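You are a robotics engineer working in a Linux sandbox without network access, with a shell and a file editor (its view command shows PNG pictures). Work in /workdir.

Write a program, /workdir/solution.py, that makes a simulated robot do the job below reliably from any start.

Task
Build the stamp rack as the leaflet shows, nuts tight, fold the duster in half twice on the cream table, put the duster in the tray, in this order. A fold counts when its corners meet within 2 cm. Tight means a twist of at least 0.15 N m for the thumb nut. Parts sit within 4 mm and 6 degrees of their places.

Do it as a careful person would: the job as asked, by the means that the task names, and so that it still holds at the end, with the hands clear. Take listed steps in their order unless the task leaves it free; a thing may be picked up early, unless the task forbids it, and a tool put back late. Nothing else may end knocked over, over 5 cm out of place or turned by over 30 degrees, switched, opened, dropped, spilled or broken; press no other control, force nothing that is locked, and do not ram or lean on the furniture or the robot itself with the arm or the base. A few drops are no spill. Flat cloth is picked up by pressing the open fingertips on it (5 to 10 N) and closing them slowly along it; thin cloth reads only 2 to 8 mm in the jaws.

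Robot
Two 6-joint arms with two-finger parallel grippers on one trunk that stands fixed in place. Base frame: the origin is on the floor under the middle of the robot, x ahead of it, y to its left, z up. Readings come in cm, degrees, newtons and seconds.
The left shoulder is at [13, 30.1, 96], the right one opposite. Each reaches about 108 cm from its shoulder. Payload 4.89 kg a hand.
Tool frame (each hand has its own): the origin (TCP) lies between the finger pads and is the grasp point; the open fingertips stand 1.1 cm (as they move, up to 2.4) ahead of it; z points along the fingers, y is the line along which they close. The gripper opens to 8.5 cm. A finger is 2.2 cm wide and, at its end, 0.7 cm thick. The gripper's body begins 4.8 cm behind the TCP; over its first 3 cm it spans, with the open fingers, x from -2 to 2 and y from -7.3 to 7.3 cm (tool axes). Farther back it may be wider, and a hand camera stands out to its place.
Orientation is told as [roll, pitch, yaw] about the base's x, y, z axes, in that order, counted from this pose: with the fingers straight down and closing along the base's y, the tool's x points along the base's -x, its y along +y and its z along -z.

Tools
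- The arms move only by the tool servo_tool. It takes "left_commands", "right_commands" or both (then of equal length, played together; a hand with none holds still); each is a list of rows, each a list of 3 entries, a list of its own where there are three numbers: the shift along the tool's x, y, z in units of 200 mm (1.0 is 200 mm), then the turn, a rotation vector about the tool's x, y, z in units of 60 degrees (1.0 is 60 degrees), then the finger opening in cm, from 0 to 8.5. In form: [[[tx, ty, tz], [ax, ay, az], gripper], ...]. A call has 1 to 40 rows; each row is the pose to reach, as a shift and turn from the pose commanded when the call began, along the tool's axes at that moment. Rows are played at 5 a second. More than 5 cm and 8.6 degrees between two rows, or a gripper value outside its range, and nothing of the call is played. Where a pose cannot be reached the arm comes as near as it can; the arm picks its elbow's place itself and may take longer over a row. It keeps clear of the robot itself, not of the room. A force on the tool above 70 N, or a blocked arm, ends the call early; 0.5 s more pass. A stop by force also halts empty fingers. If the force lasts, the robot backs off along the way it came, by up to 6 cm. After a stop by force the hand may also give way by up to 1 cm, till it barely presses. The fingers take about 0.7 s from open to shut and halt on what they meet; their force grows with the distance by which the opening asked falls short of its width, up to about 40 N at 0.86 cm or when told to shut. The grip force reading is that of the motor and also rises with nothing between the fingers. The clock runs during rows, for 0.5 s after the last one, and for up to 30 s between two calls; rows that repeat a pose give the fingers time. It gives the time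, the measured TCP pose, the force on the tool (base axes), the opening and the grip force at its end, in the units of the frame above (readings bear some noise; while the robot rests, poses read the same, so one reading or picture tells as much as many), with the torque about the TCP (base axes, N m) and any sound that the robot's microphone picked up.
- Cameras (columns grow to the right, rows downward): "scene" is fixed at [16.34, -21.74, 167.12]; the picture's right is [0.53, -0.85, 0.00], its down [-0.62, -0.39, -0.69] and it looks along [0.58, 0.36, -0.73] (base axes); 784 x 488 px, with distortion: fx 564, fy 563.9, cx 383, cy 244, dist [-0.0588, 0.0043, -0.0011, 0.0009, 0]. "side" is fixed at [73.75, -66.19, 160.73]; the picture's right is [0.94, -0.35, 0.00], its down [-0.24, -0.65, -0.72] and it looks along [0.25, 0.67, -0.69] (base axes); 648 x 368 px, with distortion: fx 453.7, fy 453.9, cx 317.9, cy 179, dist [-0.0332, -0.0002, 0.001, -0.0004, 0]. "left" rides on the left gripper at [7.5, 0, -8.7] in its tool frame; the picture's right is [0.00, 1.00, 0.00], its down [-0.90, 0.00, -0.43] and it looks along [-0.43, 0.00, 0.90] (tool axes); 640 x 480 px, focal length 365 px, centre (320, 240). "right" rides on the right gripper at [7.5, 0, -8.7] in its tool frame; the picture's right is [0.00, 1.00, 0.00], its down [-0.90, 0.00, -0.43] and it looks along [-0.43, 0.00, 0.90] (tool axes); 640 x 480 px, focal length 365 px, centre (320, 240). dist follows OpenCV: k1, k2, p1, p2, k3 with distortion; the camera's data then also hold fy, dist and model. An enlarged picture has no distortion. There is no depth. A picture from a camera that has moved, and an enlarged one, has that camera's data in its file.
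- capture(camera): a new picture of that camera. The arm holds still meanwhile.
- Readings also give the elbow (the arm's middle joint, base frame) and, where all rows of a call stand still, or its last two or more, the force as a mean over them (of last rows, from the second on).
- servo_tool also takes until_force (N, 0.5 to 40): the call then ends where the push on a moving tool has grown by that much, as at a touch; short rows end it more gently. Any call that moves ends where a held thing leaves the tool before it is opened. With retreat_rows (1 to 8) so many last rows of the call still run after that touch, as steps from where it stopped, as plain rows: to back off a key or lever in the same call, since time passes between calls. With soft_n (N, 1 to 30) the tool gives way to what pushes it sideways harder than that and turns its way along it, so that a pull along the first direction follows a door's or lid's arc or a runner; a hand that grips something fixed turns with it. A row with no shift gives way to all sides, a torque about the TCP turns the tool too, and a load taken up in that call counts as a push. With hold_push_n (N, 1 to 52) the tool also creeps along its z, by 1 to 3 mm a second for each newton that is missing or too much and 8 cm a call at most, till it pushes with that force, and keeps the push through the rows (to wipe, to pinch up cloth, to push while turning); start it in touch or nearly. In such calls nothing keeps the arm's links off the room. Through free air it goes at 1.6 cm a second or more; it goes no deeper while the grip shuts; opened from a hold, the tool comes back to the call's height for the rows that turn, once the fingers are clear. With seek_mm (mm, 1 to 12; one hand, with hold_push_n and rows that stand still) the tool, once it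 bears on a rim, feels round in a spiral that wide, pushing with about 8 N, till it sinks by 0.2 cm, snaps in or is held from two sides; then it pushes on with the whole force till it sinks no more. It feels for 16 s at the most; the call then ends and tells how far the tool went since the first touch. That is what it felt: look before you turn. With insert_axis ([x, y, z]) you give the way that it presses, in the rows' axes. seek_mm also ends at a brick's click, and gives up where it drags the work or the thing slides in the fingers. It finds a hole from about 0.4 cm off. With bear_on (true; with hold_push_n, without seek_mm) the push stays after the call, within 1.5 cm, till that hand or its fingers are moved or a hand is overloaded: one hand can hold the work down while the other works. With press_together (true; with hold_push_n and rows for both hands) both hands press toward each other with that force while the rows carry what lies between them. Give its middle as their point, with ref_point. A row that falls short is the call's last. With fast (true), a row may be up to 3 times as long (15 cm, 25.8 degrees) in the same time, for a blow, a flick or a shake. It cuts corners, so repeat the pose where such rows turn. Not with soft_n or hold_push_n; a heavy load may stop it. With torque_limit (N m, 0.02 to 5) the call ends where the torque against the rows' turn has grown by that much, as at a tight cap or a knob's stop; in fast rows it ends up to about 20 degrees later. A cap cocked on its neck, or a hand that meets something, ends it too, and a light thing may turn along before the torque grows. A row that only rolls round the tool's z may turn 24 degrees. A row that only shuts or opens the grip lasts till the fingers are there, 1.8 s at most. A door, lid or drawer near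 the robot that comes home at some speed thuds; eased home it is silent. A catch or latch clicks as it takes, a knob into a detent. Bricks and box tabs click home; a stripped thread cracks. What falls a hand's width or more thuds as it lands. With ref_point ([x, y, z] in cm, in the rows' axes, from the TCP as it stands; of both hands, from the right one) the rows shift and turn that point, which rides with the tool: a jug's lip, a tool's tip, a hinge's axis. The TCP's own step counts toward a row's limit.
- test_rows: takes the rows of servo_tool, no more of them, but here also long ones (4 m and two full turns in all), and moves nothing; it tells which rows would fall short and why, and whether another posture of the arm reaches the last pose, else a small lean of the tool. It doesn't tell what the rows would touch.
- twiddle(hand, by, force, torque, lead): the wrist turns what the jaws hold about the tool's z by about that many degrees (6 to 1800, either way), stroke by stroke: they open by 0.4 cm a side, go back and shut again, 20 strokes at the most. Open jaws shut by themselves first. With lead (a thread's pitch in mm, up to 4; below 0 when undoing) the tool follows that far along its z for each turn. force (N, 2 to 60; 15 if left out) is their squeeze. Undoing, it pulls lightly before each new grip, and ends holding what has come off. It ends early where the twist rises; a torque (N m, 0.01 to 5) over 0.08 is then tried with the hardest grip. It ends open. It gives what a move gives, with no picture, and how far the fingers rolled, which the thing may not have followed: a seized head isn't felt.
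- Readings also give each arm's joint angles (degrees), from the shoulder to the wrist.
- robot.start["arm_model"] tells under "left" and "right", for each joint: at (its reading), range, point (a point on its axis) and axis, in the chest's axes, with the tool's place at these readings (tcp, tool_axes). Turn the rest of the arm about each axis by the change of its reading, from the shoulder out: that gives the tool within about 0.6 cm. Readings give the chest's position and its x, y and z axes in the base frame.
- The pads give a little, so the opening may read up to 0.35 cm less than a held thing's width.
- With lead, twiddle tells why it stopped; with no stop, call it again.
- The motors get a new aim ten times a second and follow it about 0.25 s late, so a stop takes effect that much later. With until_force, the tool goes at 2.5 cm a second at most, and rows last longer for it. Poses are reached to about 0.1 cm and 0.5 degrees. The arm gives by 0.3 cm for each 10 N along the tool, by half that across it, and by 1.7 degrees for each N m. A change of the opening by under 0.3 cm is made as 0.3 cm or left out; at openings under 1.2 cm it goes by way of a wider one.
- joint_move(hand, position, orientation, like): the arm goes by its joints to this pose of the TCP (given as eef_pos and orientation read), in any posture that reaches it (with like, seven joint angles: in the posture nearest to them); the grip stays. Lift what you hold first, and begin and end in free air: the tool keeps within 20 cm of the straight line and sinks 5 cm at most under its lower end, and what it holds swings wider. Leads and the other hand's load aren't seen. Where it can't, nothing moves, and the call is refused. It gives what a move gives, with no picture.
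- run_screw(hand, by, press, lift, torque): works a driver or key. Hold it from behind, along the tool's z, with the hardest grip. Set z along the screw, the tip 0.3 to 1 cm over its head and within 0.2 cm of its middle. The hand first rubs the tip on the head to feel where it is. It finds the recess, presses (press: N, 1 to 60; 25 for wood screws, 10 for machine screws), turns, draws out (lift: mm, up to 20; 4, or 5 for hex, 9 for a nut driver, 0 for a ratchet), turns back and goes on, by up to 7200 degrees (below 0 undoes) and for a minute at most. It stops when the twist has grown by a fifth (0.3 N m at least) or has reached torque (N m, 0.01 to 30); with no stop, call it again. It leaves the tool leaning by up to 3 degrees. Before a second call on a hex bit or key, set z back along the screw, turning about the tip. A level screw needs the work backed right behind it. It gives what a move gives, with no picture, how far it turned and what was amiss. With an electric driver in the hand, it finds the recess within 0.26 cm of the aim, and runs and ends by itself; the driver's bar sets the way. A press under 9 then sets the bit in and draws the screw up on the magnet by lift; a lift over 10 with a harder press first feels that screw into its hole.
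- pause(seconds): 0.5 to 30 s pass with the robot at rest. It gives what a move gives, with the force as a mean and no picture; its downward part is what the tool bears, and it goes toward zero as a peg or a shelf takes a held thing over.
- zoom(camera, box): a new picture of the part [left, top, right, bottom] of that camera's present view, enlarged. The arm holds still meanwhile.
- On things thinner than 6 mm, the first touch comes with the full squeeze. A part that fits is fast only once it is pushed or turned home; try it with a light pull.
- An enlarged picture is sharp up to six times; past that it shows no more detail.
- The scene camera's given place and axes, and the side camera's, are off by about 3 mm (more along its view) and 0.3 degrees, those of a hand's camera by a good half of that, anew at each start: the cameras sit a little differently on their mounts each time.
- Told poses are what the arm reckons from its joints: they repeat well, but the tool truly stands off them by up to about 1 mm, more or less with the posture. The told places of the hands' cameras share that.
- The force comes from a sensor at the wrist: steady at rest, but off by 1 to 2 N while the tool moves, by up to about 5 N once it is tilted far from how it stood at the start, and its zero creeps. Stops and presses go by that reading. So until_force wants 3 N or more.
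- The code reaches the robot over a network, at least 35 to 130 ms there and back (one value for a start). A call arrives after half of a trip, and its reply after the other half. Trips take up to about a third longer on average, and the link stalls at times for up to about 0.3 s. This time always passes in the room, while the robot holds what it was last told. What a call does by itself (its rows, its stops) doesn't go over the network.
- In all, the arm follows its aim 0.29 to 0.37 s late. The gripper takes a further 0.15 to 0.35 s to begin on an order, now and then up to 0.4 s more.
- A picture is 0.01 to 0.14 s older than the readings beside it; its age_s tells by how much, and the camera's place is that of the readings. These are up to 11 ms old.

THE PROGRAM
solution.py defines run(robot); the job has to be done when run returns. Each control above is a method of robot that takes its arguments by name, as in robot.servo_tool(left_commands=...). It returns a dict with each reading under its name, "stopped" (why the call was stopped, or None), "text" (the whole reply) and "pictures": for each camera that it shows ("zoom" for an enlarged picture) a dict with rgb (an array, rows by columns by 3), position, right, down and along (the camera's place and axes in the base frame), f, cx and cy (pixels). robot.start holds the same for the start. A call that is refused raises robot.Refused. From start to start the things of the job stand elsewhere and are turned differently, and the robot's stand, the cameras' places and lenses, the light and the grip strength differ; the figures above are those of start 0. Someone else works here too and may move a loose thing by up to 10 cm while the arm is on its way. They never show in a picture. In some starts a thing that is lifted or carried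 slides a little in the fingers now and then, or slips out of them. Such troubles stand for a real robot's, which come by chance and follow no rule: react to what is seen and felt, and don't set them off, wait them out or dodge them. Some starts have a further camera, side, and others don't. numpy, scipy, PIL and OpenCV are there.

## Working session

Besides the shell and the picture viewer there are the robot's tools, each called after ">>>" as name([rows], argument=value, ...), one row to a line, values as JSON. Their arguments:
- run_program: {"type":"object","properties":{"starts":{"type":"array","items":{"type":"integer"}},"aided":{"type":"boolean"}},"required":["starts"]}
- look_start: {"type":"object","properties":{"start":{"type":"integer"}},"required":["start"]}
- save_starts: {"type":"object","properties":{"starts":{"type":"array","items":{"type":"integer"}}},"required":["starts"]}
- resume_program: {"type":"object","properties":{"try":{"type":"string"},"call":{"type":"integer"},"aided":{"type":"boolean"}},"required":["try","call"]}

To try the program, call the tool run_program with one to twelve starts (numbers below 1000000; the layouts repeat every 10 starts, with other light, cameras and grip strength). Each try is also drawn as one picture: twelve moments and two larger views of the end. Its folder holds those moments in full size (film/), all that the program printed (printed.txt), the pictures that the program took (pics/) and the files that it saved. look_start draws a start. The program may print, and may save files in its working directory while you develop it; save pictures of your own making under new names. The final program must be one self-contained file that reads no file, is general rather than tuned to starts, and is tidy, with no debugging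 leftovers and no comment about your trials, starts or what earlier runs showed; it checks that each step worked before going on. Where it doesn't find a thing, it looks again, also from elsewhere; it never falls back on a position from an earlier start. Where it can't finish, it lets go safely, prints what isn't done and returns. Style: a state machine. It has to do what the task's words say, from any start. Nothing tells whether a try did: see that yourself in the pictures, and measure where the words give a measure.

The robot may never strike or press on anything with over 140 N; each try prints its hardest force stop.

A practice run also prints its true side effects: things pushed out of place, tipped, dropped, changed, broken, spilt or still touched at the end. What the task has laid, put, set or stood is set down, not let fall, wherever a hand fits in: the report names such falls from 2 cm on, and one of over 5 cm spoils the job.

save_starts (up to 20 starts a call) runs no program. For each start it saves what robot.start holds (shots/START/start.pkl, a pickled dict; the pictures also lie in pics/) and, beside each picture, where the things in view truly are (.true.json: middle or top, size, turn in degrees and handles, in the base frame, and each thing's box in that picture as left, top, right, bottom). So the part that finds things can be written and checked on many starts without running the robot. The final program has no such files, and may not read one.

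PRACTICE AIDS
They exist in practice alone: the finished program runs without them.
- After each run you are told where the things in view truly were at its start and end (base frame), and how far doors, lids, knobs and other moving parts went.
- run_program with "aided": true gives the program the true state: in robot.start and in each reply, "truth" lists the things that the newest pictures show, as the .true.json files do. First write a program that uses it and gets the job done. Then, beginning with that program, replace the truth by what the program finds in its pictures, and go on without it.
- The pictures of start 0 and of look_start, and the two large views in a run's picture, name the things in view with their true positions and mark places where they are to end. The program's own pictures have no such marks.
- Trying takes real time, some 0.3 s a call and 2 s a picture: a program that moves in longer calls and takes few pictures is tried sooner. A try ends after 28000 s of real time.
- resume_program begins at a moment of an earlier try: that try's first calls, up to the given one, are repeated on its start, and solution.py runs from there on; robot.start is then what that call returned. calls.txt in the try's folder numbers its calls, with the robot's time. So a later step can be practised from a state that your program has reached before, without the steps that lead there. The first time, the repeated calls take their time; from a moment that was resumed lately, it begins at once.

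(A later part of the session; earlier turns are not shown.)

```bash
cd /workdir; cat src/90_job.py; cat dev_g.py dev_c.py dev_log.py
```

```text
# ---------------------------------------------------------------- the job

class Job:
    """The state machine. Each state is a method that returns the next state, or None at the end.

    A state that raises a Setback leads to the fallback state, until the setbacks outnumber the patience.
    """

    def __init__(self, robot):
        self.rig = Rig(robot)
        self.builder = Builder(self.rig, self.rig.left)
        self.folder = Folder(self.rig, self.builder.bench)
        self.undone = ["build the stamp rack", "fold the duster twice", "put the duster in the tray"]
        self.fallback, self.patience, self.setbacks = self.prepare, 8, 0
        self.outline = self.pinches = self.ends = None
        self.catches = self.spreads = 0

    def run(self, state):
        while state:
            self.trace(state.__name__)  #DEV
            try:
                state = state()
            except Setback as setback:
                print(f"{state.__name__}: {setback}")
                self.setbacks += 1
                if self.setbacks <= self.patience:
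                    state = self.fallback
                else:
                    state = self.give_up if self.setbacks <= self.patience + 3 else None
        print(f"Not done: {', '.join(self.undone)}." if self.undone else "The job is done.")

    def prepare(self):
        rig = self.rig
        for arm in (rig.left, rig.right):
            rig.calibrate(arm)
        rig.move(rig.right, [hand_pose((52, -25, TABLE + 28))])
        self.fallback = self.regroup
        return self.survey

    # The rack

    def regroup(self):
        self.builder.rise(4.0)
        self.builder.check_hold()
        if self.builder.load:
            self.builder.put_aside()
        return self.survey

    def survey(self):
        self.builder.survey(max(self.setbacks - 1, 0))
        return self.check_rack if self.builder.filled or self.setbacks else self.place_base

    def place_base(self):
        self.builder.prepare_site()
        return self.assemble

    def assemble(self):
        index = self.builder.open_places[0]
        self.builder.fit(index)
        self.setbacks = 0
        return self.check_rack if PLACES[index].kind == "nut" or not self.builder.open_places else self.assemble

    def check_rack(self):
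        self.builder.review(max(self.setbacks - 1, 0))
        if not self.builder.open_places:
            return self.leave_rack
        return self.assemble if self.builder.filled or self.builder.unfinished else self.place_base

    def leave_rack(self):
        del self.undone[0]
        self.builder.bench.heaps = np.zeros((0, 3))
        self.fallback, self.patience, self.setbacks = self.measure_table, 20, 0
        return self.measure_table

    # Spreading the duster: hung by any point, its lowest tip is a corner; hung by a corner, it is the opposite one.

    def measure_table(self):
        self.folder.find_front()
        self.folder.find_tray(self.setbacks)
        self.fallback = self.set_duster_down
        return self.inspect_duster

    def set_duster_down(self):
        self.folder.set_down()
        return self.inspect_duster

    def inspect_duster(self):
        folder = self.folder
        self.outline = folder.survey(self.setbacks)
        folder.report(f"view {flat_depth(self.outline):.0f}", self.outline)  #DEV
        self.pinches = folder.edge_pinches(self.outline) if self.spreads < 5 else {}
        if flat_depth(self.outline) >= (SHORT if self.pinches and self.spreads < 3 else SHORT - 4):
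            return self.smooth
        if self.pinches:
            return self.spread
        self.pinches = {folder.left: folder.easiest_pinch(self.outline)}
        return self.lift_duster

    def lift_duster(self):
        self.folder.pick_up(self.pinches[self.folder.left])
        self.catches = self.spreads = 0
        return self.catch_corner

    def catch_corner(self):
        folder = self.folder
        upper, = folder.holding
        self.catches += 1
        if self.catches > 6:
            raise Setback("the duster does not hang by a corner")
        folder.dangle(upper)
        if self.catches > 2:
            folder.shake(upper)
        if not folder.catch(folder.other(upper)):
            return self.catch_corner
        if self.catches > 1 and folder.span > (LONG - 0.5 if self.catches < 5 else SHORT):
            return self.find_long_edge
        folder.hand_over(upper)
        return self.catch_corner

    def find_long_edge(self):
        folder = self.folder
        folder.doubled = max(arm.opening for arm in folder.arms) > 2.5 * LAYER
        folder.lay_by_diagonal()
        peak, joined = folder.upper_peak()
        if joined:
            self.pinches = {folder.right: corner_pinch(peak)}
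            return self.spread
        folder.let_go()
        self.setbacks += 1
        self.pinches = {folder.left: tip_pinch(peak)}
        return self.lift_duster if self.setbacks <= self.patience else self.give_up

    def spread(self):
        self.spreads += 1
        self.folder.lay_open(self.pinches)
        return self.inspect_duster

    def smooth(self):
        self.folder.smooth_corners(self.outline)
        self.outline = self.folder.survey()
        self.folder.report(f"smoothed {flat_depth(self.outline):.0f}", self.outline)  #DEV
        return self.fold_once if flat_depth(self.outline) >= SHORT - 4 else self.inspect_duster

    # Folding the duster and putting it away

    def fold_once(self):
        self.folder.fold_lengthwise(self.outline)
        self.ends = self.folder.look_at_strip()
        return self.fold_twice

    def fold_twice(self):
        self.folder.fold_across(*self.ends)
        self.ends = self.folder.look_at_packet()
        return self.stow

    def stow(self):
        self.folder.put_in_tray(self.ends[0])
        self.folder.look_in_tray()
        self.undone = []
        self.fallback = self.stand_clear
        return self.stand_clear

    def stand_clear(self):
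        self.folder.travel({}, WIDE)

    def give_up(self):
        """Set down whatever is in the hands."""
        if self.folder.front is None:
            self.regroup()
        else:
            self.folder.set_down()

    def trace(self, *a): pass  #DEV


def run(robot):
    job = Job(robot)
    job.run(job.prepare)
_cs=check_size
def check_size(*a):
    try: _cs(*a)
    except Setback as e: print('WOULD FAIL',str(e)[-18:])
def main(robot):
    SPY.wall=1150
    J=setup(robot);J.leave_rack();J.patience=5;J.run(J.measure_table)
def TD():
    return next((t for t in SPY.truth or [] if t['name']=='duster'),None)
def _draw(self,view,o):
    t=TD();SPY.log.append(dict(label='cloth',call=SPY.calls,views=[_pack(view)],outline=None if o is None else o.points[::2],tips=[] if o is None else [tuple(x) for x in o.tips],truth=t))
    say(f'#{len(SPY.log)-1}','-' if o is None else f'area {o.area:.0f} {o.length:.1f}x{o.width:.1f}',t and (t['own_corners'],t['lies_open']))
ClothHandler.draw=_draw;ClothHandler.note=lambda self,*a: say(*a)
ClothHandler.snap=lambda F,size: snap(F,np.mean([a.position for a in F.holding],0)-Z*size/5,size)
def setup(robot):
    J=Job(robot);rig=J.rig;b=J.builder
    for arm in (rig.left,rig.right): rig.calibrate(arm)
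    rig.move(rig.right,[hand_pose((52,-25,TABLE+28))])
    b.travel(hand_pose((68,56,TABLE+30)),WIDE);v=rig.look(rig.left);b.bench.search(b.bench.board,[v]);m=b.bench.board.middle
    b.travel(hand_pose(at_height(m,TABLE+30)+(4,-13,0)),WIDE);v=rig.look(rig.left);b.bench.search(b.bench.base,[v])
    n=0
    for t in list(SPY.truth):
        if t['name'] in('round stamp','thumb nut','stamp knob') and t['centre'][1]<m[1]-12.5:
            c=np.array(t['centre']);z=max(t['foot_top_z'][1]-1.3,74.3)+2.3;up=hand_pose(at_height(c,95),90 if c[1]>m[1]-16 else 0);dn=shifted(up,Z*(z-95));far=hand_pose((m[0]-8+4*n,m[1]+24,95));n+=1
            rig.glide(rig.left,[up,dn],grip=5.,rest=2);rig.set_grip(rig.left,0);rig.glide(rig.left,[up,far,shifted(far,Z*(z+1-95))],4.9);rig.set_grip(rig.left,5.);rig.glide(rig.left,[far],4.9)
    for i in (1,2,3,4,5,9,10,11):
        p=b.candidates(PLACES[i])[0];p.pose=b.target(PLACES[i]);p.fitted=True
    say('STATE',b.bench.board.pose[:3,3].tolist(),b.bench.base.pose[:3,3].tolist(),b.bench.base.yaw)
    return J
def scene(F):
    p=F.rig.robot.capture(camera='scene')['pictures']['scene'];t=TD()
    SPY.log.append(dict(label='scene',jpg=cv2.imencode('.jpg',p['rgb'][...,::-1])[1].tobytes(),cam={k:v for k,v in p.items() if k!='rgb'},truth=t));say(f'#{len(SPY.log)-1} scene',t and t['own_corners'])
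def resumed(robot,board,base,yaw,tray,tyaw):
    J=Job(robot);b=J.builder;B=b.bench
    B.board.pose=level((*board,TABLE),0);B.base.pose=level((*base,TABLE),yaw)
    for i in (1,2,3,4,5,9,10,11):
        p=b.candidates(PLACES[i])[0];p.pose=b.target(PLACES[i]);p.fitted=True
    F=J.folder;F.tray.pose=level((*tray,TABLE),tyaw);B.fixtures=[F.tray];F.front=58.5 if board[0]<77 else 63.5;J.leave_rack();J.fallback=J.set_duster_down
    for a in F.arms:
        if a.opening<1.5: a.grip=0.;F.holding[a]=lean_and_yaw(a.aim)[1]
    return J
_CAM={}
def snap(F,centre,size=50,cam='scene'):
    r=F.rig.robot
    if cam not in _CAM: _CAM[cam]=r.capture(camera=cam)['pictures'][cam]
    c=_CAM[cam];P=np.array([c['right'],c['down'],c['along']])@(np.array(centre)-c['position']);u=P[:2]/P[2]*c['f']+(c['cx'],c['cy']);h=size/2*c['f']/P[2]
    H,W=c['rgb'].shape[:2];u=np.clip(u,h,(W-h,H-h))
    p=r.zoom(camera=cam,box=[int(v) for v in (*(u-h),*(u+h))])['pictures']['zoom'];t=TD()
    SPY.log.append(dict(label='snap',jpg=cv2.imencode('.jpg',p['rgb'][...,::-1])[1].tobytes(),cam={k:v for k,v in p.items() if k!='rgb'},truth=t));say(f'#{len(SPY.log)-1} snap',t and (t['own_corners'],t['centre']))

def gaps():
    if not TD(): return ''
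    c=np.array(TD()['own_corners']);return np.sort([norm(a-b) for a,b in itertools.combinations(c,2)]).round(1)
def rep(l,o): print(l,f'{o.area:.0f} {o.length:.1f}x{o.width:.1f}',gaps())
HANGS=[]
def _probe(F):
    if not SPY.r.start.get('truth'): return
    a=next(iter(F.holding));F.rig.robot.capture(camera='scene');t=TD()
    HANGS.append(t and np.sort(norm(np.array(t['own_corners'])-a.tip)).round().astype(int).tolist());say('hang',a.side,HANGS[-1])
ClothHandler.probe=_probe
def cz(): return np.array(TD()['own_corners']).round(1).tolist()
def near(F,arm,p,h=16):
    F.travel({arm:hand_pose(at_height(p,TABLE+h))},WIDE);return F.outline(F.rig.look(arm))
def r92(robot): return resumed(robot,(74.5,54.92),(95.04,41.56),-0.39,(77.4,-13.88),-51.47)
Folder.report=lambda s,l,o:rep(l,o);Job.trace=lambda s,n:say('==',n)
import pickle, traceback, time as _time, builtins as _bi
np.set_printoptions(suppress=True, precision=2, linewidth=200)
NAMES={'base':'stamp rack base','pad':'small ink pad','post':'rack post','bar':'slotted bar','stamp':'round stamp','nut':'thumb nut','knob':'stamp knob'}
class Stop(BaseException): pass
_TXT=[];_BRIEF=[]
class Spy:
    def __init__(s, robot): s.r=robot; s.truth=robot.start.get('truth'); s.clock=robot.start.get('clock',0); s.calls=0; s.pics=0; s.log=[]; s.limit=1e9; s.wall=1e9; s.t0=_time.time()
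    def __getattr__(s, name):
        f=getattr(s.r,name)
        if name not in ('servo_tool','capture','zoom','pause','joint_move','twiddle'): return f
        def g(**k):
            if s.clock>s.limit or _time.time()-s.t0>s.wall: raise Stop()
            o=f(**k); s.calls+=1; s.clock=o.get('clock',s.clock)
            if name in('capture','zoom'): s.truth=o.get('truth'); s.pics+=1
            for l in o['text'].splitlines():
                if 'so far' in l: continue
                if 'heard' in l or 'hand out of' in l or 'left the' in l or '70 N' in l or 'block' in l: say('!!',l[:200])
            return o
        return g
SPY=None
def _fmt(a): return f'{a:.2f}' if isinstance(a,(float,np.floating)) else str(a)
def say(*a): _TXT.append(' '.join([f'[{SPY.calls} {SPY.clock:.0f}s]',*map(_fmt,a)]))
def print(*a): say('>>',*a);_BRIEF.append(_TXT[-1][:110])
def _note(self,label,part,*a): say(label,getattr(part,'name',part),*a)
def _err(p):
    T=[t for t in SPY.truth or [] if t['name']==NAMES.get(p.kind)]
    if not T or p.pose is None: return ''
    t=min(T,key=lambda t:norm(p.middle-t['centre']))
    return f"err {p.middle-t['centre']} tilt {p.tilt:.0f}/{t['tilt']}"+('' if p.kind in('nut','knob') else f" yaw {wrap(p.yaw-90-t['yaw']):.1f}")
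def _pack(v): return dict(jpg=cv2.imencode('.jpg',v.rgb,[1,96,cv2.IMWRITE_JPEG_SAMPLING_FACTOR,cv2.IMWRITE_JPEG_SAMPLING_FACTOR_444])[1].tobytes(),**{k:getattr(v,k) for k in('tool','opening','eye','axes','focal','centre','white')})
def _show(self,label,views,part=None,*a):
    B=self.bench
    SPY.log.append(dict(label=label,call=SPY.calls,views=[_pack(v) for v in views],poses=[None if p.pose is None else p.pose.copy() for p in B.parts],fitted=[p.fitted for p in B.parts],part=None if part is None else B.parts.index(part),truth=SPY.truth,heaps=B.heaps))
    n=len(SPY.log)-1
    if part is None: say(f'#{n}',label,' '.join(f"{p.name}:{'MISSING' if p.pose is None else f'{p.middle.round(1)}/{p.tilt:.0f}'}" for p in B.parts if not p.fitted))
    else: say(f'#{n}',label,part.name,part.middle,_err(part) or f'tilt {part.tilt:.0f}',*a)
Handler.note=_note;Handler.show=_show
_run=run
def main(robot): _run(robot)
def run(robot):
    global SPY
    SPY=Spy(robot)
    try: main(SPY)
    except Stop: print('LIMIT')
    except Exception: _TXT.append(traceback.format_exc());_BRIEF.append(_TXT[-1][-400:])
    pickle.dump(SPY.log,open('log.pkl','wb'))
    print('END real',round(_time.time()-SPY.t0),'pics',SPY.pics)
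    open('log.txt','w').write('\n'.join(_TXT)+'\n')
    _bi.print('\n'.join(_BRIEF[-9:]))
```

```bash
cd /workdir; cat src/00_head.py src/10_geom.py src/20_arm.py src/75_outline.py
```

```text
"""Build the stamp rack, fold the duster twice and put it in the tray.

Lengths are in cm, angles in degrees, forces in N. A pose is a 4 x 4 matrix in the base frame.
The job is a state machine (see Job): each state looks, acts, checks, and names the next state.
"""
import itertools
import math
from collections import namedtuple
from functools import cached_property, lru_cache

import cv2
import numpy as np
from scipy.ndimage import binary_fill_holes, gaussian_filter1d, grey_opening, maximum_filter1d
from scipy.spatial import ConvexHull, KDTree
from scipy.spatial.transform import Rotation

TABLE = 74.0
X, Y, Z = np.eye(3)
DOWN = np.diag([-1.0, 1.0, -1.0])
WIDE = 8.5


class Setback(Exception):
    """A step did not work; the state may be tried again."""


class Slipped(Setback):
    """The fingers no longer hold what they should."""
# ---------------------------------------------------------------- geometry

def norm(v):
    return np.linalg.norm(v, axis=-1)


def unit(v):
    v = np.asarray(v, float)
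    return v / np.maximum(norm(v), 1e-9)[..., None]


def wrap(angle, period=360.0):
    return (angle + period / 2) % period - period / 2


def bearing(v):
    return math.degrees(math.atan2(v[1], v[0]))


def heading(angle):
    return np.array([math.cos(math.radians(angle)), math.sin(math.radians(angle)), 0.0])


def angle_between(a, b):
    return math.degrees(math.acos(min(1.0, max(-1.0, unit(a) @ unit(b)))))


def cross(a, b):
    return np.array([a[1] * b[2] - a[2] * b[1], a[2] * b[0] - a[0] * b[2], a[0] * b[1] - a[1] * b[0]])


def turn(vector):
    """The rotation matrix of a rotation vector in degrees."""
    return cv2.Rodrigues(np.radians(np.asarray(vector, float)))[0]


def turn_vector(rotation):
    return Rotation.from_matrix(rotation).as_rotvec(degrees=True)


def swing(a, b):
    """The shortest rotation vector that takes direction a to direction b."""
    axis = cross(a, b)
    if norm(axis) < 1e-6:
        axis = cross(a, X if abs(a[0]) < 0.9 else Y)
    return unit(axis) * angle_between(a, b)


def pose(position, rotation=None):
    result = np.eye(4)
    result[:3, 3] = position
    if rotation is not None:
        result[:3, :3] = rotation
    return result


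def level(position, yaw=0.0):
    return pose(position, turn(Z * yaw))


def inverse(frame):
    return pose(-frame[:3, :3].T @ frame[:3, 3], frame[:3, :3].T)


def apply(frame, points):
    return np.asarray(points, float) @ frame[:3, :3].T + frame[:3, 3]


def shifted(frame, by):
    return pose(frame[:3, 3] + by, frame[:3, :3])


def at_height(point, z):
    return np.array([point[0], point[1], z], float)


def hand_pose(position, yaw=0.0, lean=0.0, toward=0.0):
    """Fingers down and turned by yaw, then leant so that they point toward a bearing."""
    return pose(position, turn(heading(toward - 90) * lean) @ turn(Z * yaw) @ DOWN)


def lean_and_yaw(frame):
    """Split a tool's orientation into its lean (a rotation vector) and its yaw."""
    lean = swing(-Z, frame[:3, 2])
    return lean, bearing(-(turn(-lean) @ frame[:3, 0]))


def box_corners(low, high):
    return np.array(list(itertools.product(*zip(low, high))), float)


def rectangle(depth, width, middle=(0.0, 0.0)):
    return np.array([(-1, -1), (1, -1), (1, 1), (-1, 1)]) * (depth / 2, width / 2) + middle


def circle(radius, middle=(0.0, 0.0), count=16):
    angles = np.arange(count) * 2 * np.pi / count
    return np.c_[np.cos(angles), np.sin(angles)] * radius + middle


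def stations(length, pitch):
    """Evenly spread fractions along a length, about one for each pitch."""
    count = max(1, round(length / pitch))
    return (np.arange(count) + 0.5) / count


def segment_distance(points, a, b):
    share = np.clip((points - a) @ (b - a) / max((b - a) @ (b - a), 1e-9), 0, 1)
    return norm(points - a - share[..., None] * (b - a))
# ---------------------------------------------------------------- the arms

CAMERA = np.array([7.5, 0.0, -8.7])
GIVE = 0.03
LANDMARKS = np.array([(0, 0, 0), (0, 0, -20), CAMERA])
Posture = namedtuple("Posture", "pan roll spare joints")


def fingertip(opening):
    """How far the fingertips stand ahead of the TCP."""
    return math.sqrt(5.715 ** 2 - (opening / 2 - 0.6) ** 2) - 3.285


@lru_cache(maxsize=256)
def hand_boxes(opening):
    """The hand as boxes (low and high corner, tool frame); the first four are the fingers."""
    tip, gap, outer = fingertip(opening), opening / 2, 6.3 + 0.12 * opening
    paired = [(1.1, gap, gap + 0.7, tip - 3.8, tip),
              (0.8, gap + 0.7, gap + 1.35, tip - 3.8, tip - 0.65),
              (1.9, max(gap - 0.3, 0), gap + 3.0, tip - 5.4, tip - 3.8),
              (2.0, min(gap, 2.5), (gap + 3.6 + outer) / 2, tip - 6.9, tip - 5.4),
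              (2.0, min(gap, 2.5), outer, -9.6, tip - 6.9)]
    boxes = []
    for half, near, far, back, front in paired:
        boxes += [((-half, near, back), (half, far, front)), ((-half, -far, back), (half, -near, front))]
    boxes += [((-1.6, -4.3, -9.6), (1.6, 4.3, -4.8)), ((-3.6, -3.8, -20), (3.6, 3.8, -9.6)),
              ((-5.4, -1.6, -12.5), (-3, 1.6, -8)), ((3, -1.5, -13), (10, 1.5, -7.9))]
    return np.array(boxes)


class Arm:
    """One arm: its readings, the pose it was last told to take, and what it can reach."""

    def __init__(self, side, start):
        self.side = side
        model = start["arm_model"][side]
        point, axis = np.array(model["point"]), np.array(model["axis"])
        across = axis[1]
        self.shoulder = point[0] + start["chest position"]
        self.upper = norm(cross(point[3] - point[1], across))
        self.fore = norm(cross(point[4] - point[3], across))
        self.offset = (point[5] - point[0]) @ across
        self.knuckle = abs((point[6] - point[5]) @ axis[5])
        self.length = abs((np.array(model["tcp"]) - point[5]) @ axis[6])
        self.camera_shift = np.zeros(3)
        self.white = None
        self.read(start)
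        self.aim = self.pose
        self.grip = min(self.opening, WIDE)

    def read(self, reply):
        rotation = Rotation.from_euler("xyz", reply[f"{self.side}_orientation"], degrees=True)
        self.pose = pose(reply[f"{self.side}_eef_pos"], rotation.as_matrix() @ DOWN)
        self.force = np.array(reply[f"{self.side}_wrist_force"], float)
        self.torque = np.array(reply[f"{self.side}_torque"], float)
        self.opening = float(reply[f"{self.side}_opening"])

    @property
    def position(self):
        return self.pose[:3, 3]

    @property
    def tip(self):
        """Where the shut fingertips are."""
        return apply(self.pose, Z * fingertip(0))

    @property
    def unloaded(self):
        """Where the tool would be if the arm did not give way to a clear push."""
        return shifted(self.pose, -GIVE * self.force * (norm(self.force) > 7))

    def posture(self, frame):
        """The arm's posture for a tool pose; spare is below zero if a limit is passed."""
        along = frame[:3, 2]
        wrist = frame[:3, 3] - self.length * along - self.shoulder
        radius = max(math.hypot(wrist[0], wrist[1]), abs(self.offset) + 1)
        pan = bearing(wrist) - math.degrees(math.asin(self.offset / radius))
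        out, across = heading(pan), heading(pan + 90)
        link = cross(along, across)
        squareness = math.sqrt(link @ link)
        link /= max(squareness, 1e-6)
        knuckle = wrist - self.knuckle * link
        end = knuckle - self.offset * across
        span = math.sqrt(end @ end)
        roll = math.degrees(math.atan2(cross(link, frame[:3, 0]) @ along, -link @ frame[:3, 0]))
        spare = min(self.upper + self.fore - 0.5 - span, span - 24,
                    (171 - abs(roll)) / 3, (squareness - 0.5) * 30)
        raised = math.acos(min(1.0, (self.upper ** 2 + span ** 2 - self.fore ** 2) / (2 * self.upper * span)))
        rise = math.atan2(end[2], end @ out) + raised
        elbow = self.upper * (math.cos(rise) * out + math.sin(rise) * Z)
        joints = np.array([wrist + 8 * along, wrist - 2 * along, wrist, knuckle - 2 * link, knuckle, end, elbow])
        return Posture(pan, roll, spare, joints + self.shoulder)

    def reaches(self, frame, spare=0.0):
        return self.posture(frame).spare >= spare

    def outward(self, point):
        return bearing(np.asarray(point)[:2] - self.shoulder[:2])

    def drawn_in(self, frame):
        """The pose, moved toward the shoulder as far as the arm's length demands."""
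        inward = -heading(self.outward(frame[:3, 3]))
        for distance in np.arange(0, 25, 0.25):
            if self.reaches(shifted(frame, inward * distance)):
                return shifted(frame, inward * distance)
        return frame

    def between(self, start, goal):
        """The way between two poses as a function of its share, and the angle turned on it.

        The hand turns the way round that keeps the last joint inside its range.
        """
        (lean0, yaw0), (lean1, yaw1) = lean_and_yaw(start), lean_and_yaw(goal)
        first, last = self.posture(start), self.posture(goal)
        expected = last.roll + last.pan - first.roll - first.pan
        spin = expected + wrap(yaw1 - yaw0 - expected)

        def way(share):
            rotation = turn(lean0 + share * (lean1 - lean0)) @ turn(Z * (yaw0 + share * spin)) @ DOWN
            return pose(start[:3, 3] + share * (goal[:3, 3] - start[:3, 3]), rotation)

        probes = [way(share)[:3, :3] for share in np.linspace(0, 1, 5)]
        return way, 4 * max(norm(turn_vector(a.T @ b)) for a, b in zip(probes, probes[1:]))

    def line(self, goals, step=4.0, start=None):
        """Poses through the goals, near enough to each other to be rows."""
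        poses, start = [], self.aim if start is None else start
        for goal in goals:
            way, angle = self.between(start, goal)
            count = max(1, math.ceil(norm(goal[:3, 3] - start[:3, 3]) / step), math.ceil(angle / 7.8))
            poses += [way((k + 1) / count) for k in range(count)]
            start = goal
        return poses

    def row(self, frame, grip):
        change = inverse(self.aim) @ frame
        return [(change[:3, 3] / 20).tolist(), (turn_vector(change[:3, :3]) / 60).tolist(), float(grip)]


class Rig:
    """The robot's controls, in terms of poses in the base frame."""

    def __init__(self, robot):
        self.robot = robot
        self.left, self.right = Arm("left", robot.start), Arm("right", robot.start)
        self.reply = robot.start
        self.heard = ""

    def servo(self, commands, **options):
        rows = {f"{arm.side}_commands": rows for arm, rows in commands.items()}
        try:
            self.reply = self.robot.servo_tool(**rows, **options)
        except self.robot.Refused as refusal:
            raise Setback(f"a move was refused: {refusal}") from refusal
        self.left.read(self.reply)
        self.right.read(self.reply)
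        self.heard += "".join(line for line in self.reply["text"].splitlines() if "heard" in line)
        return self.reply["stopped"]

    def play(self, tracks, **options):
        """Play equally long lists of (pose, opening). Returns why the call stopped early, or None."""
        tracks = {arm: list(track) for arm, track in tracks.items()}
        while any(tracks.values()):
            count = 40
            for arm, track in tracks.items():
                turned = [np.trace(arm.aim[:3, :3].T @ frame[:3, :3]) < -0.9 for frame, _ in track[:count]]
                count = max(1, turned.index(True)) if any(turned) else len(turned)
            commands = {arm: [arm.row(*entry) for entry in track[:count]] for arm, track in tracks.items()}
            stopped = self.servo(commands, **options)
            if not stopped and "hand out of" in self.reply["text"]:
                stopped = "out of reach"
            for arm, track in tracks.items():
                arm.aim, arm.grip = track[count - 1]
                del track[:count]
                astray = norm(arm.position - arm.aim[:3, 3]) > 0.8 + 0.07 * norm(arm.force)
                if astray and not stopped and "hold_push_n" not in options:
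                    stopped = "fell short"
            for arm in tracks:
                if stopped or "hold_push_n" in options:
                    arm.aim = arm.unloaded
                elif norm(arm.force) < 5:
                    arm.aim = arm.between(arm.aim, arm.pose)[0](0.35)
            if stopped:
                return stopped
        return None

    def follow(self, tracks):
        """Play tracks through free air. If anything stops them, go back a little; that is a setback."""
        ways = {arm: [arm.aim] + [frame for frame, _ in track] for arm, track in tracks.items()}
        stopped = self.play(tracks)
        if stopped:
            for arm, way in ways.items():
                reached = np.argmin([norm(apply(frame, LANDMARKS) - apply(arm.pose, LANDMARKS)).sum() for frame in way])
                self.glide(arm, way[max(reached - 2, 0):reached + 1][::-1])
            raise Setback(f"the hand stopped on its way ({stopped})")

    def glide(self, arm, goals, step=4.0, grip=None, rest=0, **options):
        """Move one hand through the goals. Returns why it stopped early, or None."""
        poses = arm.line(goals, step)
        grip = arm.grip if grip is None else grip
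        return self.play({arm: [(frame, grip) for frame in poses + poses[-1:] * rest]}, **options)

    def move(self, arm, goals, step=4.0, grip=None, rest=0):
        """Move one hand through free air; anything that stops it is a setback."""
        stopped = self.glide(arm, goals, step, grip, rest)
        if stopped == "fell short":
            stopped = self.glide(arm, goals[-1:], step, grip, rest)
        if stopped:
            raise Setback(f"the {arm.side} hand stopped on its way ({stopped})")

    def together(self, goals, step=3.0, grip=None, rest=0):
        """Tracks that take the hands through equally many goals, arriving at each at the same time."""
        tracks = {arm: [] for arm in goals}
        for stage in zip(*goals.values()):
            starts = [track[-1][0] if track else arm.aim for arm, track in tracks.items()]
            count = max(len(arm.line([goal], step, start)) for arm, start, goal in zip(goals, starts, stage))
            for arm, start, goal in zip(goals, starts, stage):
                way = arm.between(start, goal)[0]
                tracks[arm] += [(way((k + 1) / count), arm.grip if grip is None else grip) for k in range(count)]
        return {arm: track + track[-1:] * rest for arm, track in tracks.items()}

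    def set_grip(self, arm, opening):
        self.play({arm: [(arm.aim, opening)]})

    def settle(self, arm, goal, point=(0.0, 0.0, 0.0), tolerance=0.04, tries=5):
        """Nudge the hand until a point that rides with it is over its place in the goal pose."""
        for _ in range(tries):
            error = apply(goal, point) - apply(arm.pose, point)
            if norm(error[:2]) <= tolerance and abs(error[2]) <= 0.15:
                return
            self.move(arm, [shifted(arm.aim, 0.8 * error)])

    def roll(self, arm, angle, grip, sink=0.0, step=23.0, lead_in=0, end_grip=None, **options):
        """Turn the hand about its own axis, sinking as it goes."""
        count = max(1, math.ceil(abs(angle) / step))
        shares = [0.0] * lead_in + [(k + 1) / count for k in range(count)]
        rows = [[[0.0, 0.0, share * sink / 20], [0.0, 0.0, share * angle / 60], grip] for share in shares]
        if end_grip is not None:
            rows.append(rows[-1][:2] + [end_grip])
        stopped = self.servo({arm: rows}, **options)
        arm.grip = rows[-1][2]
        arm.aim = arm.unloaded if stopped or "hold_push_n" in options else arm.aim @ level(Z * sink, angle)
        return stopped

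    def calibrate(self, arm):
        """Learn the table's white and, from the open fingers, where the hand's camera really sits."""
        if arm.opening < WIDE - 0.2:
            self.set_grip(arm, WIDE)
        arm.white = self.look(arm).white
        shift, score = camera_offset([self.look(arm, (left, 270, left + 160, 390)) for left in (80, 400)])
        if score > 0.5:
            arm.camera_shift = arm.camera_shift + shift

    def look(self, arm, box=None):
        """A picture from the hand's camera, enlarged if a box is given."""
        try:
            if box is None:
                picture = self.robot.capture(camera=arm.side)["pictures"][arm.side]
            else:
                picture = self.robot.zoom(camera=arm.side, box=[int(v) for v in box])["pictures"]["zoom"]
        except self.robot.Refused as refusal:
            raise Setback(f"a picture was refused: {refusal}") from refusal
        return View(picture, arm.pose, arm.opening, arm.camera_shift, arm.white)

    def look_at(self, arm, points, margin=1.0):
        """An enlarged picture that just holds the points."""
        local = apply(inverse(arm.pose), points) - CAMERA - arm.camera_shift
        depth = np.maximum(local @ (-0.43, 0.0, 0.903), 1.0)
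        pixels = np.c_[local[:, 1], local @ (-0.903, 0.0, -0.43)] * 365 / depth[:, None] + (320, 240)
        border = margin * 365 / depth.min()
        low, high = np.maximum(pixels.min(0) - border, 0), np.minimum(pixels.max(0) + border, (640, 480))
        size = np.array([4, 3]) * math.ceil(np.clip(max((high - low) / (4, 3)), 32, 160))
        if size[0] > 560:
            return self.look(arm)
        corner = np.clip(np.round((low + high - size) / 2), 0, (640, 480) - size)
        return self.look(arm, [*corner, *(corner + size)])
# ---------------------------------------------------------------- silhouettes

# inward: the direction that halves the angle; sharpness: by how much the outline turns right at the point.
Tip = namedtuple("Tip", "point inward angle sharpness")


def silhouette(view, colour, others=()):
    """The pixels round the largest thing of a colour, other parts of a like colour left out."""
    mask = (view.likeness(colour) > 0.5).astype(np.uint8) * view.clear
    for part in others:
        hull = view.project(apply(part.pose, part.shape.hull))
        cv2.fillConvexPoly(mask, cv2.convexHull(hull.round().astype(np.int32)), 0)
    mask = cv2.morphologyEx(mask, cv2.MORPH_CLOSE, np.ones((3, 3), np.uint8))
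    contours = cv2.findContours(mask, cv2.RETR_EXTERNAL, cv2.CHAIN_APPROX_NONE)[0]
    contour = max(contours, key=cv2.contourArea, default=None)
    if contour is None or cv2.contourArea(contour) < 1500:
        raise Setback(f"nothing large and {colour} is in sight")
    return np.r_[contour[:, 0], contour[:1, 0]]


def lowest_point(views, colour, guess):
    """The lowest point of a thing that hangs before the cameras; the guess fills in what they cannot tell."""
    weight = np.diag([1e-3, 1e-3, 0.0])
    total = weight @ guess
    for view in views:
        rays = unit(view.rays(silhouette(view, colour)))
        ray = unit(rays[rays[:, 2] < rays[:, 2].min() + 0.006].mean(0))
        off_ray = np.eye(3) - np.outer(ray, ray)
        weight, total = weight + off_ray, total + off_ray @ view.eye
    return np.linalg.solve(weight, total)


class Outline:
    """The silhouette of the largest thing of a colour in a view, laid onto a level plane."""

    PITCH = 0.1

    def __init__(self, view, colour, z, others=()):
        ring = view.onto(silhouette(view, colour, others), z)
        run = np.r_[0, np.cumsum(norm(np.diff(ring, axis=0)))]
        ring = np.column_stack([np.interp(np.arange(0, run[-1], self.PITCH), run, column) for column in ring.T])
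        self.points = gaussian_filter1d(ring, 1.0, axis=0, mode="wrap")
        self.free = pick_pixels(cv2.erode(view.clear, np.ones((7, 7), np.uint8)), view.project(self.points)) > 0
        self.polygon = self.points[:, :2].astype(np.float32)
        self.area = cv2.contourArea(self.polygon)
        (x, y), sides, angle = cv2.minAreaRect(self.polygon)
        self.length, self.width = max(sides), min(sides)
        self.frame = level((x, y, z), wrap(angle + 90 * (sides[0] > sides[1]), 180))

    def depth(self, point):
        """How far inside the silhouette a point is (below zero: outside)."""
        return cv2.pointPolygonTest(self.polygon, (float(point[0]), float(point[1])), True)

    def legs(self, length):
        return [unit(np.roll(self.points, side * round(length / self.PITCH), 0) - self.points) for side in (1, -1)]

    @cached_property
    def tips(self):
        """The places where the outline comes to a point."""
        wide, close = (np.degrees(np.arccos(np.clip((a * b).sum(1), -1, 1))) for a, b in map(self.legs, (2.5, 0.7)))
        inward, blunt = unit(sum(self.legs(4.0))), wide + 0.5 * close
        peaks = np.flatnonzero((blunt == -maximum_filter1d(-blunt, 41, mode="wrap")) & (wide < 150) & self.free)
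        return [Tip(self.points[k], inward[k], wide[k], 180 - close[k])
                for k in peaks if self.depth(self.points[k] + inward[k]) > 0]

    def tip_near(self, point, within):
        tips = [tip for tip in self.tips if norm((tip.point - point)[:2]) < within]
        if not tips:
            raise Setback("the duster's corner is no longer where it was")
        return min(tips, key=lambda tip: norm((tip.point - point)[:2]) + tip.angle / 40)

    def corner_pairs(self, shortest, longest, bluntest=122):
        """The pairs of roughly square tips that are so far apart, the left one first."""
        corners = sorted((tip for tip in self.tips if 62 < tip.angle < bluntest), key=lambda tip: -tip.point[1])
        return [(a, b) for a, b in itertools.combinations(corners, 2) if shortest < norm(a.point - b.point) < longest]

    def bend(self, a, b):
        """Where the outline between two tips is farthest from the straight line, and how far that is."""
        first, last = sorted(np.argmin(norm(self.points - tip.point)) for tip in (a, b))
        arc = min(self.points[first:last + 1], np.r_[self.points[last:], self.points[:first + 1]], key=len)
        distances = segment_distance(arc, a.point, b.point)
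        return arc[distances.argmax()], distances.max()

    def across(self, a, b):
        """The direction that leads squarely from the line between two tips into the silhouette."""
        normal = unit(cross(Z, b.point - a.point))
        return normal * np.sign(normal @ (self.frame[:3, 3] - a.point))


def hem_strength(view, start, direction):
    """How clearly the edge of a layer of cloth shows on the layer under it, from a point in about a direction."""
    along, aside = np.arange(0.6, 7, 0.05)[:, None, None], np.arange(-1.2, 1.21, 0.04)[:, None]
    strengths = []
    for angle in bearing(direction) + np.arange(-15, 16, 2):
        points = start + along * heading(angle) + aside * heading(angle + 90)
        profile = np.log(pick_pixels(view.image[..., 0], view.project(points)) + 0.02).mean(0)
        strengths.append(np.abs(gaussian_filter1d(profile, 1.5) - gaussian_filter1d(profile, 6))[18:-18].max())
    return max(strengths)


def table_edge(view, guess):
    """How far ahead of the robot the table's top begins; the guess is a point near that edge."""
    xs, ys = np.meshgrid(guess[0] + np.arange(-11, 11, 0.05), guess[1] + np.arange(-25, 25, 0.5), indexing="ij")
    points = np.stack([xs, ys, np.full(xs.shape, TABLE)], -1)
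    brightness = np.log(pick_pixels(view.image, view.project(points)).min(-1) + 0.1)
    steps = np.median(gaussian_filter1d(brightness, 3, axis=0, order=1) * view.shows(points - X), axis=1)
    return xs[steps.argmax(), 0]


def find_square(view, colour, side, guess, within):
    """The level pose of a square thing near a guessed one, and the share of it that shows."""
    steps = np.arange(-within - side / 2, within + side / 2, side / 63)
    local = np.stack([*np.meshgrid(steps, steps), np.zeros((len(steps),) * 2)], -1)
    found = []
    for angle in range(-45, 45, 3):
        frame = guess @ level((0, 0, 0), angle)
        points = apply(frame, local)
        votes = view.shows(points) * (view.colour_at(colour, points) - view.colour_at("table", points))
        scores = cv2.blur(votes, (63, 63), borderType=cv2.BORDER_CONSTANT) - norm(local) / 1000 - abs(angle) / 5000
        found.append((pose(points.reshape(-1, 3)[scores.argmax()], frame[:3, :3]), scores.max()))
    return max(found, key=lambda entry: entry[1])
```

```bash
cd /workdir; cat ed.py cs.py pick.py; cat tmp/lt.py | head -70; for s in 110 111 112 113 114 115 116 117 118 119; do echo "--- $s"; grep -E '>>|clamped|!!' runs/039_start$s/log.txt | cut -c1-130 | head -14; done
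```

```text
def sub(f,a,b,n=1):
    f=f if '/' in f or f.endswith('.py') else __import__('glob').glob(f'/workdir/src/{f}*')[0]
    s=open(f).read();assert a in s,(f,a);assert n!=1 or s.count(a)==1,('many',a);open(f,'w').write(s.replace(a,b))
def subdef(f,start,end,new):
    f=__import__('glob').glob(f'/workdir/src/{f}*')[0]
    s=open(f).read();i=s.index(start);j=s.index(end,i+1) if end else len(s);open(f,'w').write(s[:i]+new+s[j:])
# python3 cs.py [-cols] 013_50:1,2 013_51:all  -> top-down sheet of logged cloth entries
import sys;sys.path.insert(0,'/workdir')
from dev import *
a=sys.argv[1:];cols=6
if a[0].startswith('-'): cols=int(a[0][1:]);a=a[1:]
S=min(1560//cols,520);ims=[]
def tile(e,name,raw=False):
    t=e['truth']
    if e['label']=='snap':
        im=cv2.imdecode(np.frombuffer(e['jpg'],np.uint8),1);c=e['cam'];m=min(im.shape[:2]);off=(im.shape[1]-m)//2;k=S/m;im=cv2.resize(im[:m,off:off+m],(S,S),interpolation=cv2.INTER_AREA)
        for j,q in enumerate(t['own_corners'] if t else []):
            P=np.array([c['right'],c['down'],c['along']])@(np.array(q)-c['position']);cv2.circle(im,tuple(((P[:2]/P[2]*c['f']+(c['cx']-off,c['cy']))*k).astype(int).tolist()),2,[(0,255,0),(0,255,255),(255,255,255),(0,0,0)][j],-1)
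    elif e['label']=='scene':
        im=cv2.imdecode(np.frombuffer(e['jpg'],np.uint8),1);c=e['cam']
        P=np.array([c['right'],c['down'],c['along']])@((np.array(t['centre']) if t else np.array([75,20,80]))-c['position']);u=P[:2]/P[2]*c['f']+(c['cx'],c['cy']);k=S/(52*c['f']/P[2])
        im=cv2.warpAffine(im,np.array([[k,0,S/2-k*u[0]],[0,k,S/2-k*u[1]]]),(S,S),flags=cv2.INTER_CUBIC)
    else:
        v=unpack(e['views'][0]);o=e['outline']
        if o is None or raw or v.eye[2]<100:
            k=S/640;im=cv2.copyMakeBorder(cv2.resize(v.rgb[::-1,::-1,::-1],None,fx=k,fy=k,interpolation=cv2.INTER_AREA),0,S,0,0,0)[:S,:S].copy();px=lambda q:tuple((((639,479)-v.project(q))*k).astype(int).tolist())
        else:
            c=(o.min(0)+o.max(0))/2;w=max(np.ptp(o,axis=0).max()+5,24);k=S/w
            g=np.stack(np.meshgrid(*[w/2-np.arange(S)/k]*2,indexing='ij'),-1);P=np.concatenate([g+c[:2],np.full((S,S,1),c[2])],-1)
            im=np.ascontiguousarray(pick_pixels(v.rgb,v.project(P))[...,::-1])
            def px(q): q=v.onto(v.project(q),c[2]);return int((w/2-q[1]+c[1])*k),int((w/2-q[0]+c[0])*k)
        for p,i,an,sh in e['tips']:
            if an<125: cv2.line(im,px(p),px(p-1.5*i),(255,0,0),1)
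        if o is not None:
            for q in o[::4]: cv2.circle(im,px(q),0,(255,255,0),-1)
        for j,q in enumerate(t['own_corners'] if t else []): cv2.circle(im,px(q),2,[(0,255,0),(0,255,255),(255,255,255),(0,0,0)][j],-1)
    cv2.putText(im,name,(2,11),0,.4,(0,0,255));return im
for x in a:
    r,ns=x.split(':');L=load(r.replace('_','_start'))
    if ns=='all': ns=[i for i,e in enumerate(L) if e['label'] in('scene','snap') or e['label']=='cloth' and e['outline'] is not None and e['views'][0]['eye'][2]>100]
    elif ns=='every': ns=range(len(L))
    elif ns=='top': ns=[i for i,e in enumerate(L) if e['label']=='cloth' and e['outline'] is not None and e['views'][0]['eye'][2]>100]
    else: ns=list(map(int,ns.split(',')))
    ims+=[tile(L[n],f"{r.split('_')[1]}#{n}") for n in ns]
cv2.imwrite('/workdir/tmp/a.png',vs([hs(ims[i:i+cols]) for i in range(0,len(ims),cols)]))
# python3 pick.py run 'regex' before after  -> cs.py args for entries near matching log lines
import sys,re,glob
out=[]
for f in sorted(glob.glob(f'runs/{sys.argv[1]}*/log.txt')):
    n=0;ns=[]
    for l in open(f):
        m=re.search(r'\] #(\d+)',l)
        if m: n=int(m.group(1))
        if re.search(sys.argv[2],l): ns+=[n+int(k) for k in sys.argv[3].split(',')]
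    if ns: out.append(f.split('/')[1].replace('start','')+':'+','.join(map(str,ns)))
print(' '.join(out))
def downward_rays(view, colour):
    """The rays to the tips at the lower end of a thing that hangs before the camera, the lowest first."""
    pixels = gaussian_filter1d(silhouette(view, colour).astype(float), 2.0, axis=0, mode="wrap")
    rays = unit(view.rays(pixels))
    drop = -rays[:, 2]
    rays = rays[(drop == maximum_filter1d(drop, 31, mode="wrap")) & (drop > drop.max() - 0.25)]
    return rays[np.argsort(rays[:, 2])][:4]


def crossing(views, rays):
    """The point that is nearest to one ray from each view, and how far it is from them."""
    off_rays = [np.eye(3) - np.outer(ray, ray) for ray in rays]
    point = np.linalg.solve(sum(off_rays), sum(off @ view.eye for off, view in zip(off_rays, views)))
    return point, max(norm(off @ (point - view.eye)) for off, view in zip(off_rays, views))


def low_tips(views, colour):
    """The tips at the lower end of a hanging thing on which all views agree, the lowest first."""
    matches = [crossing(views, rays) for rays in itertools.product(*(downward_rays(view, colour) for view in views))]
    tips = []
    for point, miss in sorted(matches, key=lambda match: match[1]):
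        if not tips or miss < 0.4 and all(norm(point - tip) > 1.5 for tip in tips):
            tips.append(point)
    return sorted(tips, key=lambda tip: tip[2])
--- 110
[22 31s] >> view 0 269 20.7x17.5 [ 9.6 12.3 13.7 14.  14.2 20.4]
[109 214s] >> catch_corner: the duster does not hang by a corner
[115 232s] >> view 0 183 18.0x13.1 [ 5.1  5.2  7.6  7.9 12.3 15.4]
[186 387s] >> view 0 671 36.2x20.3 [15.1 16.5 34.  35.3 36.5 39.5]
[204 427s] >> view 24 836 35.9x24.3 [23.4 23.7 33.5 34.9 40.1 42.9]
[214 447s] >> smoothed 24 839 35.8x24.5 [23.8 24.4 34.2 34.9 41.3 42.9]
[219 456s] >> LIMIT
[219 456s] >> END real 1151 pics 64
--- 111
[27 49s] >> view 0 236 19.1x17.3 [ 9.8 11.5 13.4 17.  17.7 19. ]
[78 150s] >> find_long_edge: the doubled duster does not show its two free corners
[84 169s] >> view 0 176 15.8x13.0 [ 0.7  7.9  8.3  8.3 13.9 14.1]
[178 374s] >> find_long_edge: the doubled duster does not show its two free corners
[184 393s] >> view 0 157 18.6x12.6 [ 2.7  7.  10.2 11.  15.9 16.1]
[198 419s] >> LIMIT
[198 419s] >> END real 1155 pics 57
--- 112
[17 17s] >> view 0 237 18.9x16.5 [11.1 11.8 13.  13.8 16.5 18.5]
[76 151s] >> view 24 837 35.4x24.4 [24.3 24.5 35.1 35.2 42.6 43. ]
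[86 171s] >> smoothed 24 838 35.3x24.5 [24.3 24.6 35.  35.2 42.6 43. ]
[103 214s] >> strip 420 35.8x12.5 [ 0.5  0.8 35.2 35.2 35.4 35.4]
[107 224s] clamped 0 0.24 [6.3 0.8 7.2]
[119 246s] >> packet 217 17.8x12.9 [0.3 0.3 0.3 0.3 0.3 0.6]
[125 258s] clamped 0 0.44 [ 0.7 -0.2  9.2]
[135 278s] >> tray 211 17.5x12.6 [0.2 0.4 0.4 0.5 0.5 0.6]
[136 280s] >> The job is done.
[136 280s] >> END real 663 pics 43
--- 113
[32 58s] >> view 0 289 21.4x19.3 [11.5 12.  14.1 17.4 18.1 21.2]
[91 185s] >> view 24 855 35.6x24.9 [24.4 24.7 35.3 35.7 43.1 43.2]
[101 204s] >> smoothed 24 854 35.6x24.8 [24.4 24.8 35.3 35.7 43.1 43.2]
[118 241s] >> strip 422 35.9x12.5 [ 0.5  0.8 35.4 35.4 35.7 35.7]
[122 251s] clamped 0 0.28 [7.8 0.9 0.4]
[134 272s] >> packet 220 18.0x12.9 [0.4 0.5 0.6 0.6 0.7 0.8]
[140 285s] clamped 0 0.40 [1.2 0.8 5.3]
[141 285s] >> stow: the duster's corners do not all lie together
[147 303s] >> view 0 147 15.9x12.6 [0.8 1.2 1.3 1.4 2.6 2.6]
[183 369s] !! heard: thud
[214 433s] >> LIMIT
[214 433s] >> END real 1151 pics 60
--- 114
[27 47s] >> view 0 269 20.6x19.0 [ 9.7 10.8 14.1 17.3 17.8 20.2]
[100 198s] >> view 24 842 35.9x24.6 [23.7 23.8 33.9 35.4 40.7 43.3]
[110 217s] >> smoothed 24 844 35.7x24.8 [23.8 24.7 34.5 35.5 41.7 43.4]
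[127 259s] >> strip 427 36.2x12.5 [ 0.8  1.1 34.5 35.2 35.3 36. ]
[131 268s] clamped 0 0.28 [5.6 2.4 3. ]
[143 290s] >> packet 219 18.1x12.8 [0.8 0.8 0.9 1.  1.1 1.3]
[149 302s] clamped 0 0.48 [-2.1  0.9  6.2]
[159 324s] >> tray 212 17.8x12.7 [0.7 0.7 0.9 0.9 0.9 1.2]
[160 327s] >> The job is done.
[160 327s] >> END real 772 pics 47
--- 115
[14 14s] !! stopped in row 3 (left hand): the held thing left the tool; the commanded pose is now the measured one
[27 44s] >> view 0 269 19.8x18.8 [10.1 11.5 12.4 14.5 15.7 17.8]
[100 198s] >> view 24 852 35.6x24.7 [23.9 24.4 34.5 35.8 41.7 43.5]
[110 216s] >> smoothed 24 852 35.5x24.7 [24.3 24.4 34.9 35.8 42.3 43.5]
[127 251s] >> strip 420 36.0x12.4 [ 0.3  0.6 35.7 35.7 35.7 35.7]
[131 260s] clamped 0 0.32 [3.8 1.2 3.2]
[143 281s] >> packet 217 17.7x12.7 [0.4 0.5 0.5 0.7 0.8 1. ]
[149 294s] clamped 0 0.48 [1.9 2.5 9.2]
[159 314s] >> tray 213 17.5x12.7 [0.3 0.4 0.5 0.5 0.6 0.8]
[160 317s] >> The job is done.
[160 317s] >> END real 735 pics 47
--- 116
[22 31s] >> view 0 264 21.5x18.2 [ 7.7 10.  16.9 17.  18.2 19.9]
[121 247s] >> view 24 836 35.7x24.7 [23.8 24.7 35.  35.7 42.5 43.2]
[131 269s] >> smoothed 24 836 35.7x24.7 [24.  24.7 35.  35.7 42.5 43.3]
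[148 310s] >> strip 422 35.8x12.5 [ 0.6  0.7 35.5 35.5 35.7 35.7]
[152 320s] clamped 0 0.43 [ 7.2 -2.2  1.3]
[164 342s] >> packet 218 17.8x12.8 [0.3 0.7 0.8 0.9 1.  1.1]
[170 354s] clamped 0 0.43 [ 3.3 -2.2  6.9]
[180 375s] >> tray 216 17.6x12.8 [0.2 0.9 1.1 1.2 1.2 1.2]
[181 378s] >> The job is done.
[181 378s] >> END real 868 pics 53
--- 117
[22 30s] >> view 0 263 20.6x17.4 [ 9.2 11.7 15.4 16.  17.2 18.8]
[82 167s] >> view 24 837 35.9x24.7 [22.7 24.6 35.  35.3 42.1 42.5]
[92 186s] >> smoothed 24 838 35.9x24.7 [22.7 24.7 34.9 35.3 42.1 42.5]
[109 224s] >> strip 383 35.8x11.7 [ 1.3  1.8 34.3 34.7 35.5 35.9]
[109 224s] >> WOULD FAIL  (35.8 by 11.7 cm)
[113 233s] clamped 5 0.24 [ 6.1 -1.1 -0.4]
[125 255s] >> packet 231 19.0x13.0 [1.3 1.6 2.6 3.3 3.3 3.5]
[131 267s] clamped 0 0.19 [ 4.4 -0.7  4.7]
[132 267s] >> stow: the duster's corners do not all lie together
[140 288s] >> view 0 180 18.3x15.3 [ 6.7  8.9  9.7 11.6 15.1 18.5]
[171 346s] !! stopped in row 12 (right hand): the held thing left the tool; the commanded pose is now the measured one
[173 348s] >> find_long_edge: the duster is not in the fingers
[179 368s] >> view 0 215 19.0x16.5 [ 0.5  6.5  7.  11.  15.4 16. ]
[232 477s] >> find_long_edge: the doubled duster does not show its two free corners
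--- 118
[22 32s] >> view 0 257 18.5x18.2 [ 9.7 10.7 12.6 12.6 14.4 20.2]
[50 80s] >> catch_corner: the hand cannot get at the duster's lowest tip
[58 99s] >> view 0 185 21.2x12.3 [ 3.3  4.2  5.2 14.7 16.3 19.8]
[115 223s] >> view 23 814 35.1x24.5 [21.6 24.7 34.  35.3 41.1 42. ]
[125 242s] >> smoothed 23 812 34.9x24.6 [21.7 24.8 33.7 35.4 41.2 42. ]
[142 284s] >> strip 427 37.5x12.6 [ 0.7  1.7 34.7 35.2 35.2 35.7]
[142 284s] >> WOULD FAIL  (37.5 by 12.6 cm)
[146 293s] !! stopped in row 10 (right hand): the force on the tool passed its limit at 70 N (the readings are from after the stop
[146 293s] clamped 30 3.78 [ 2.1 -0.5 -0.1]
[158 316s] >> packet 218 17.8x12.9 [0.5 0.6 0.7 1.1 1.1 1.5]
[164 328s] clamped 0 0.61 [2.8 0.  4.7]
[174 349s] >> tray 217 17.8x12.8 [0.6 0.7 0.7 1.  1.4 1.6]
[175 351s] >> The job is done.
[175 351s] >> END real 855 pics 53
--- 119
[27 47s] >> view 0 262 20.4x18.0 [ 9.2  9.7 14.3 15.6 15.9 19.1]
[86 170s] >> view 24 848 36.1x24.6 [23.5 24.7 35.5 35.7 42.9 43. ]
[96 192s] >> smoothed 24 851 36.2x24.9 [24.2 24.8 35.4 35.4 42.8 43.3]
[113 233s] >> strip 419 35.9x12.4 [ 1.   1.2 35.5 35.6 35.8 35.9]
[117 243s] clamped 0 1.28 [ 7.5 -0.4  0.2]
[129 264s] >> packet 220 18.0x13.0 [0.7 0.9 1.2 1.2 1.3 1.5]
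[135 277s] clamped 0 0.48 [2.4 0.  5.1]
[145 297s] >> tray 213 17.6x12.8 [0.3 0.5 0.7 1.  1.3 1.3]
[146 300s] >> The job is done.
[146 300s] >> END real 737 pics 43
```

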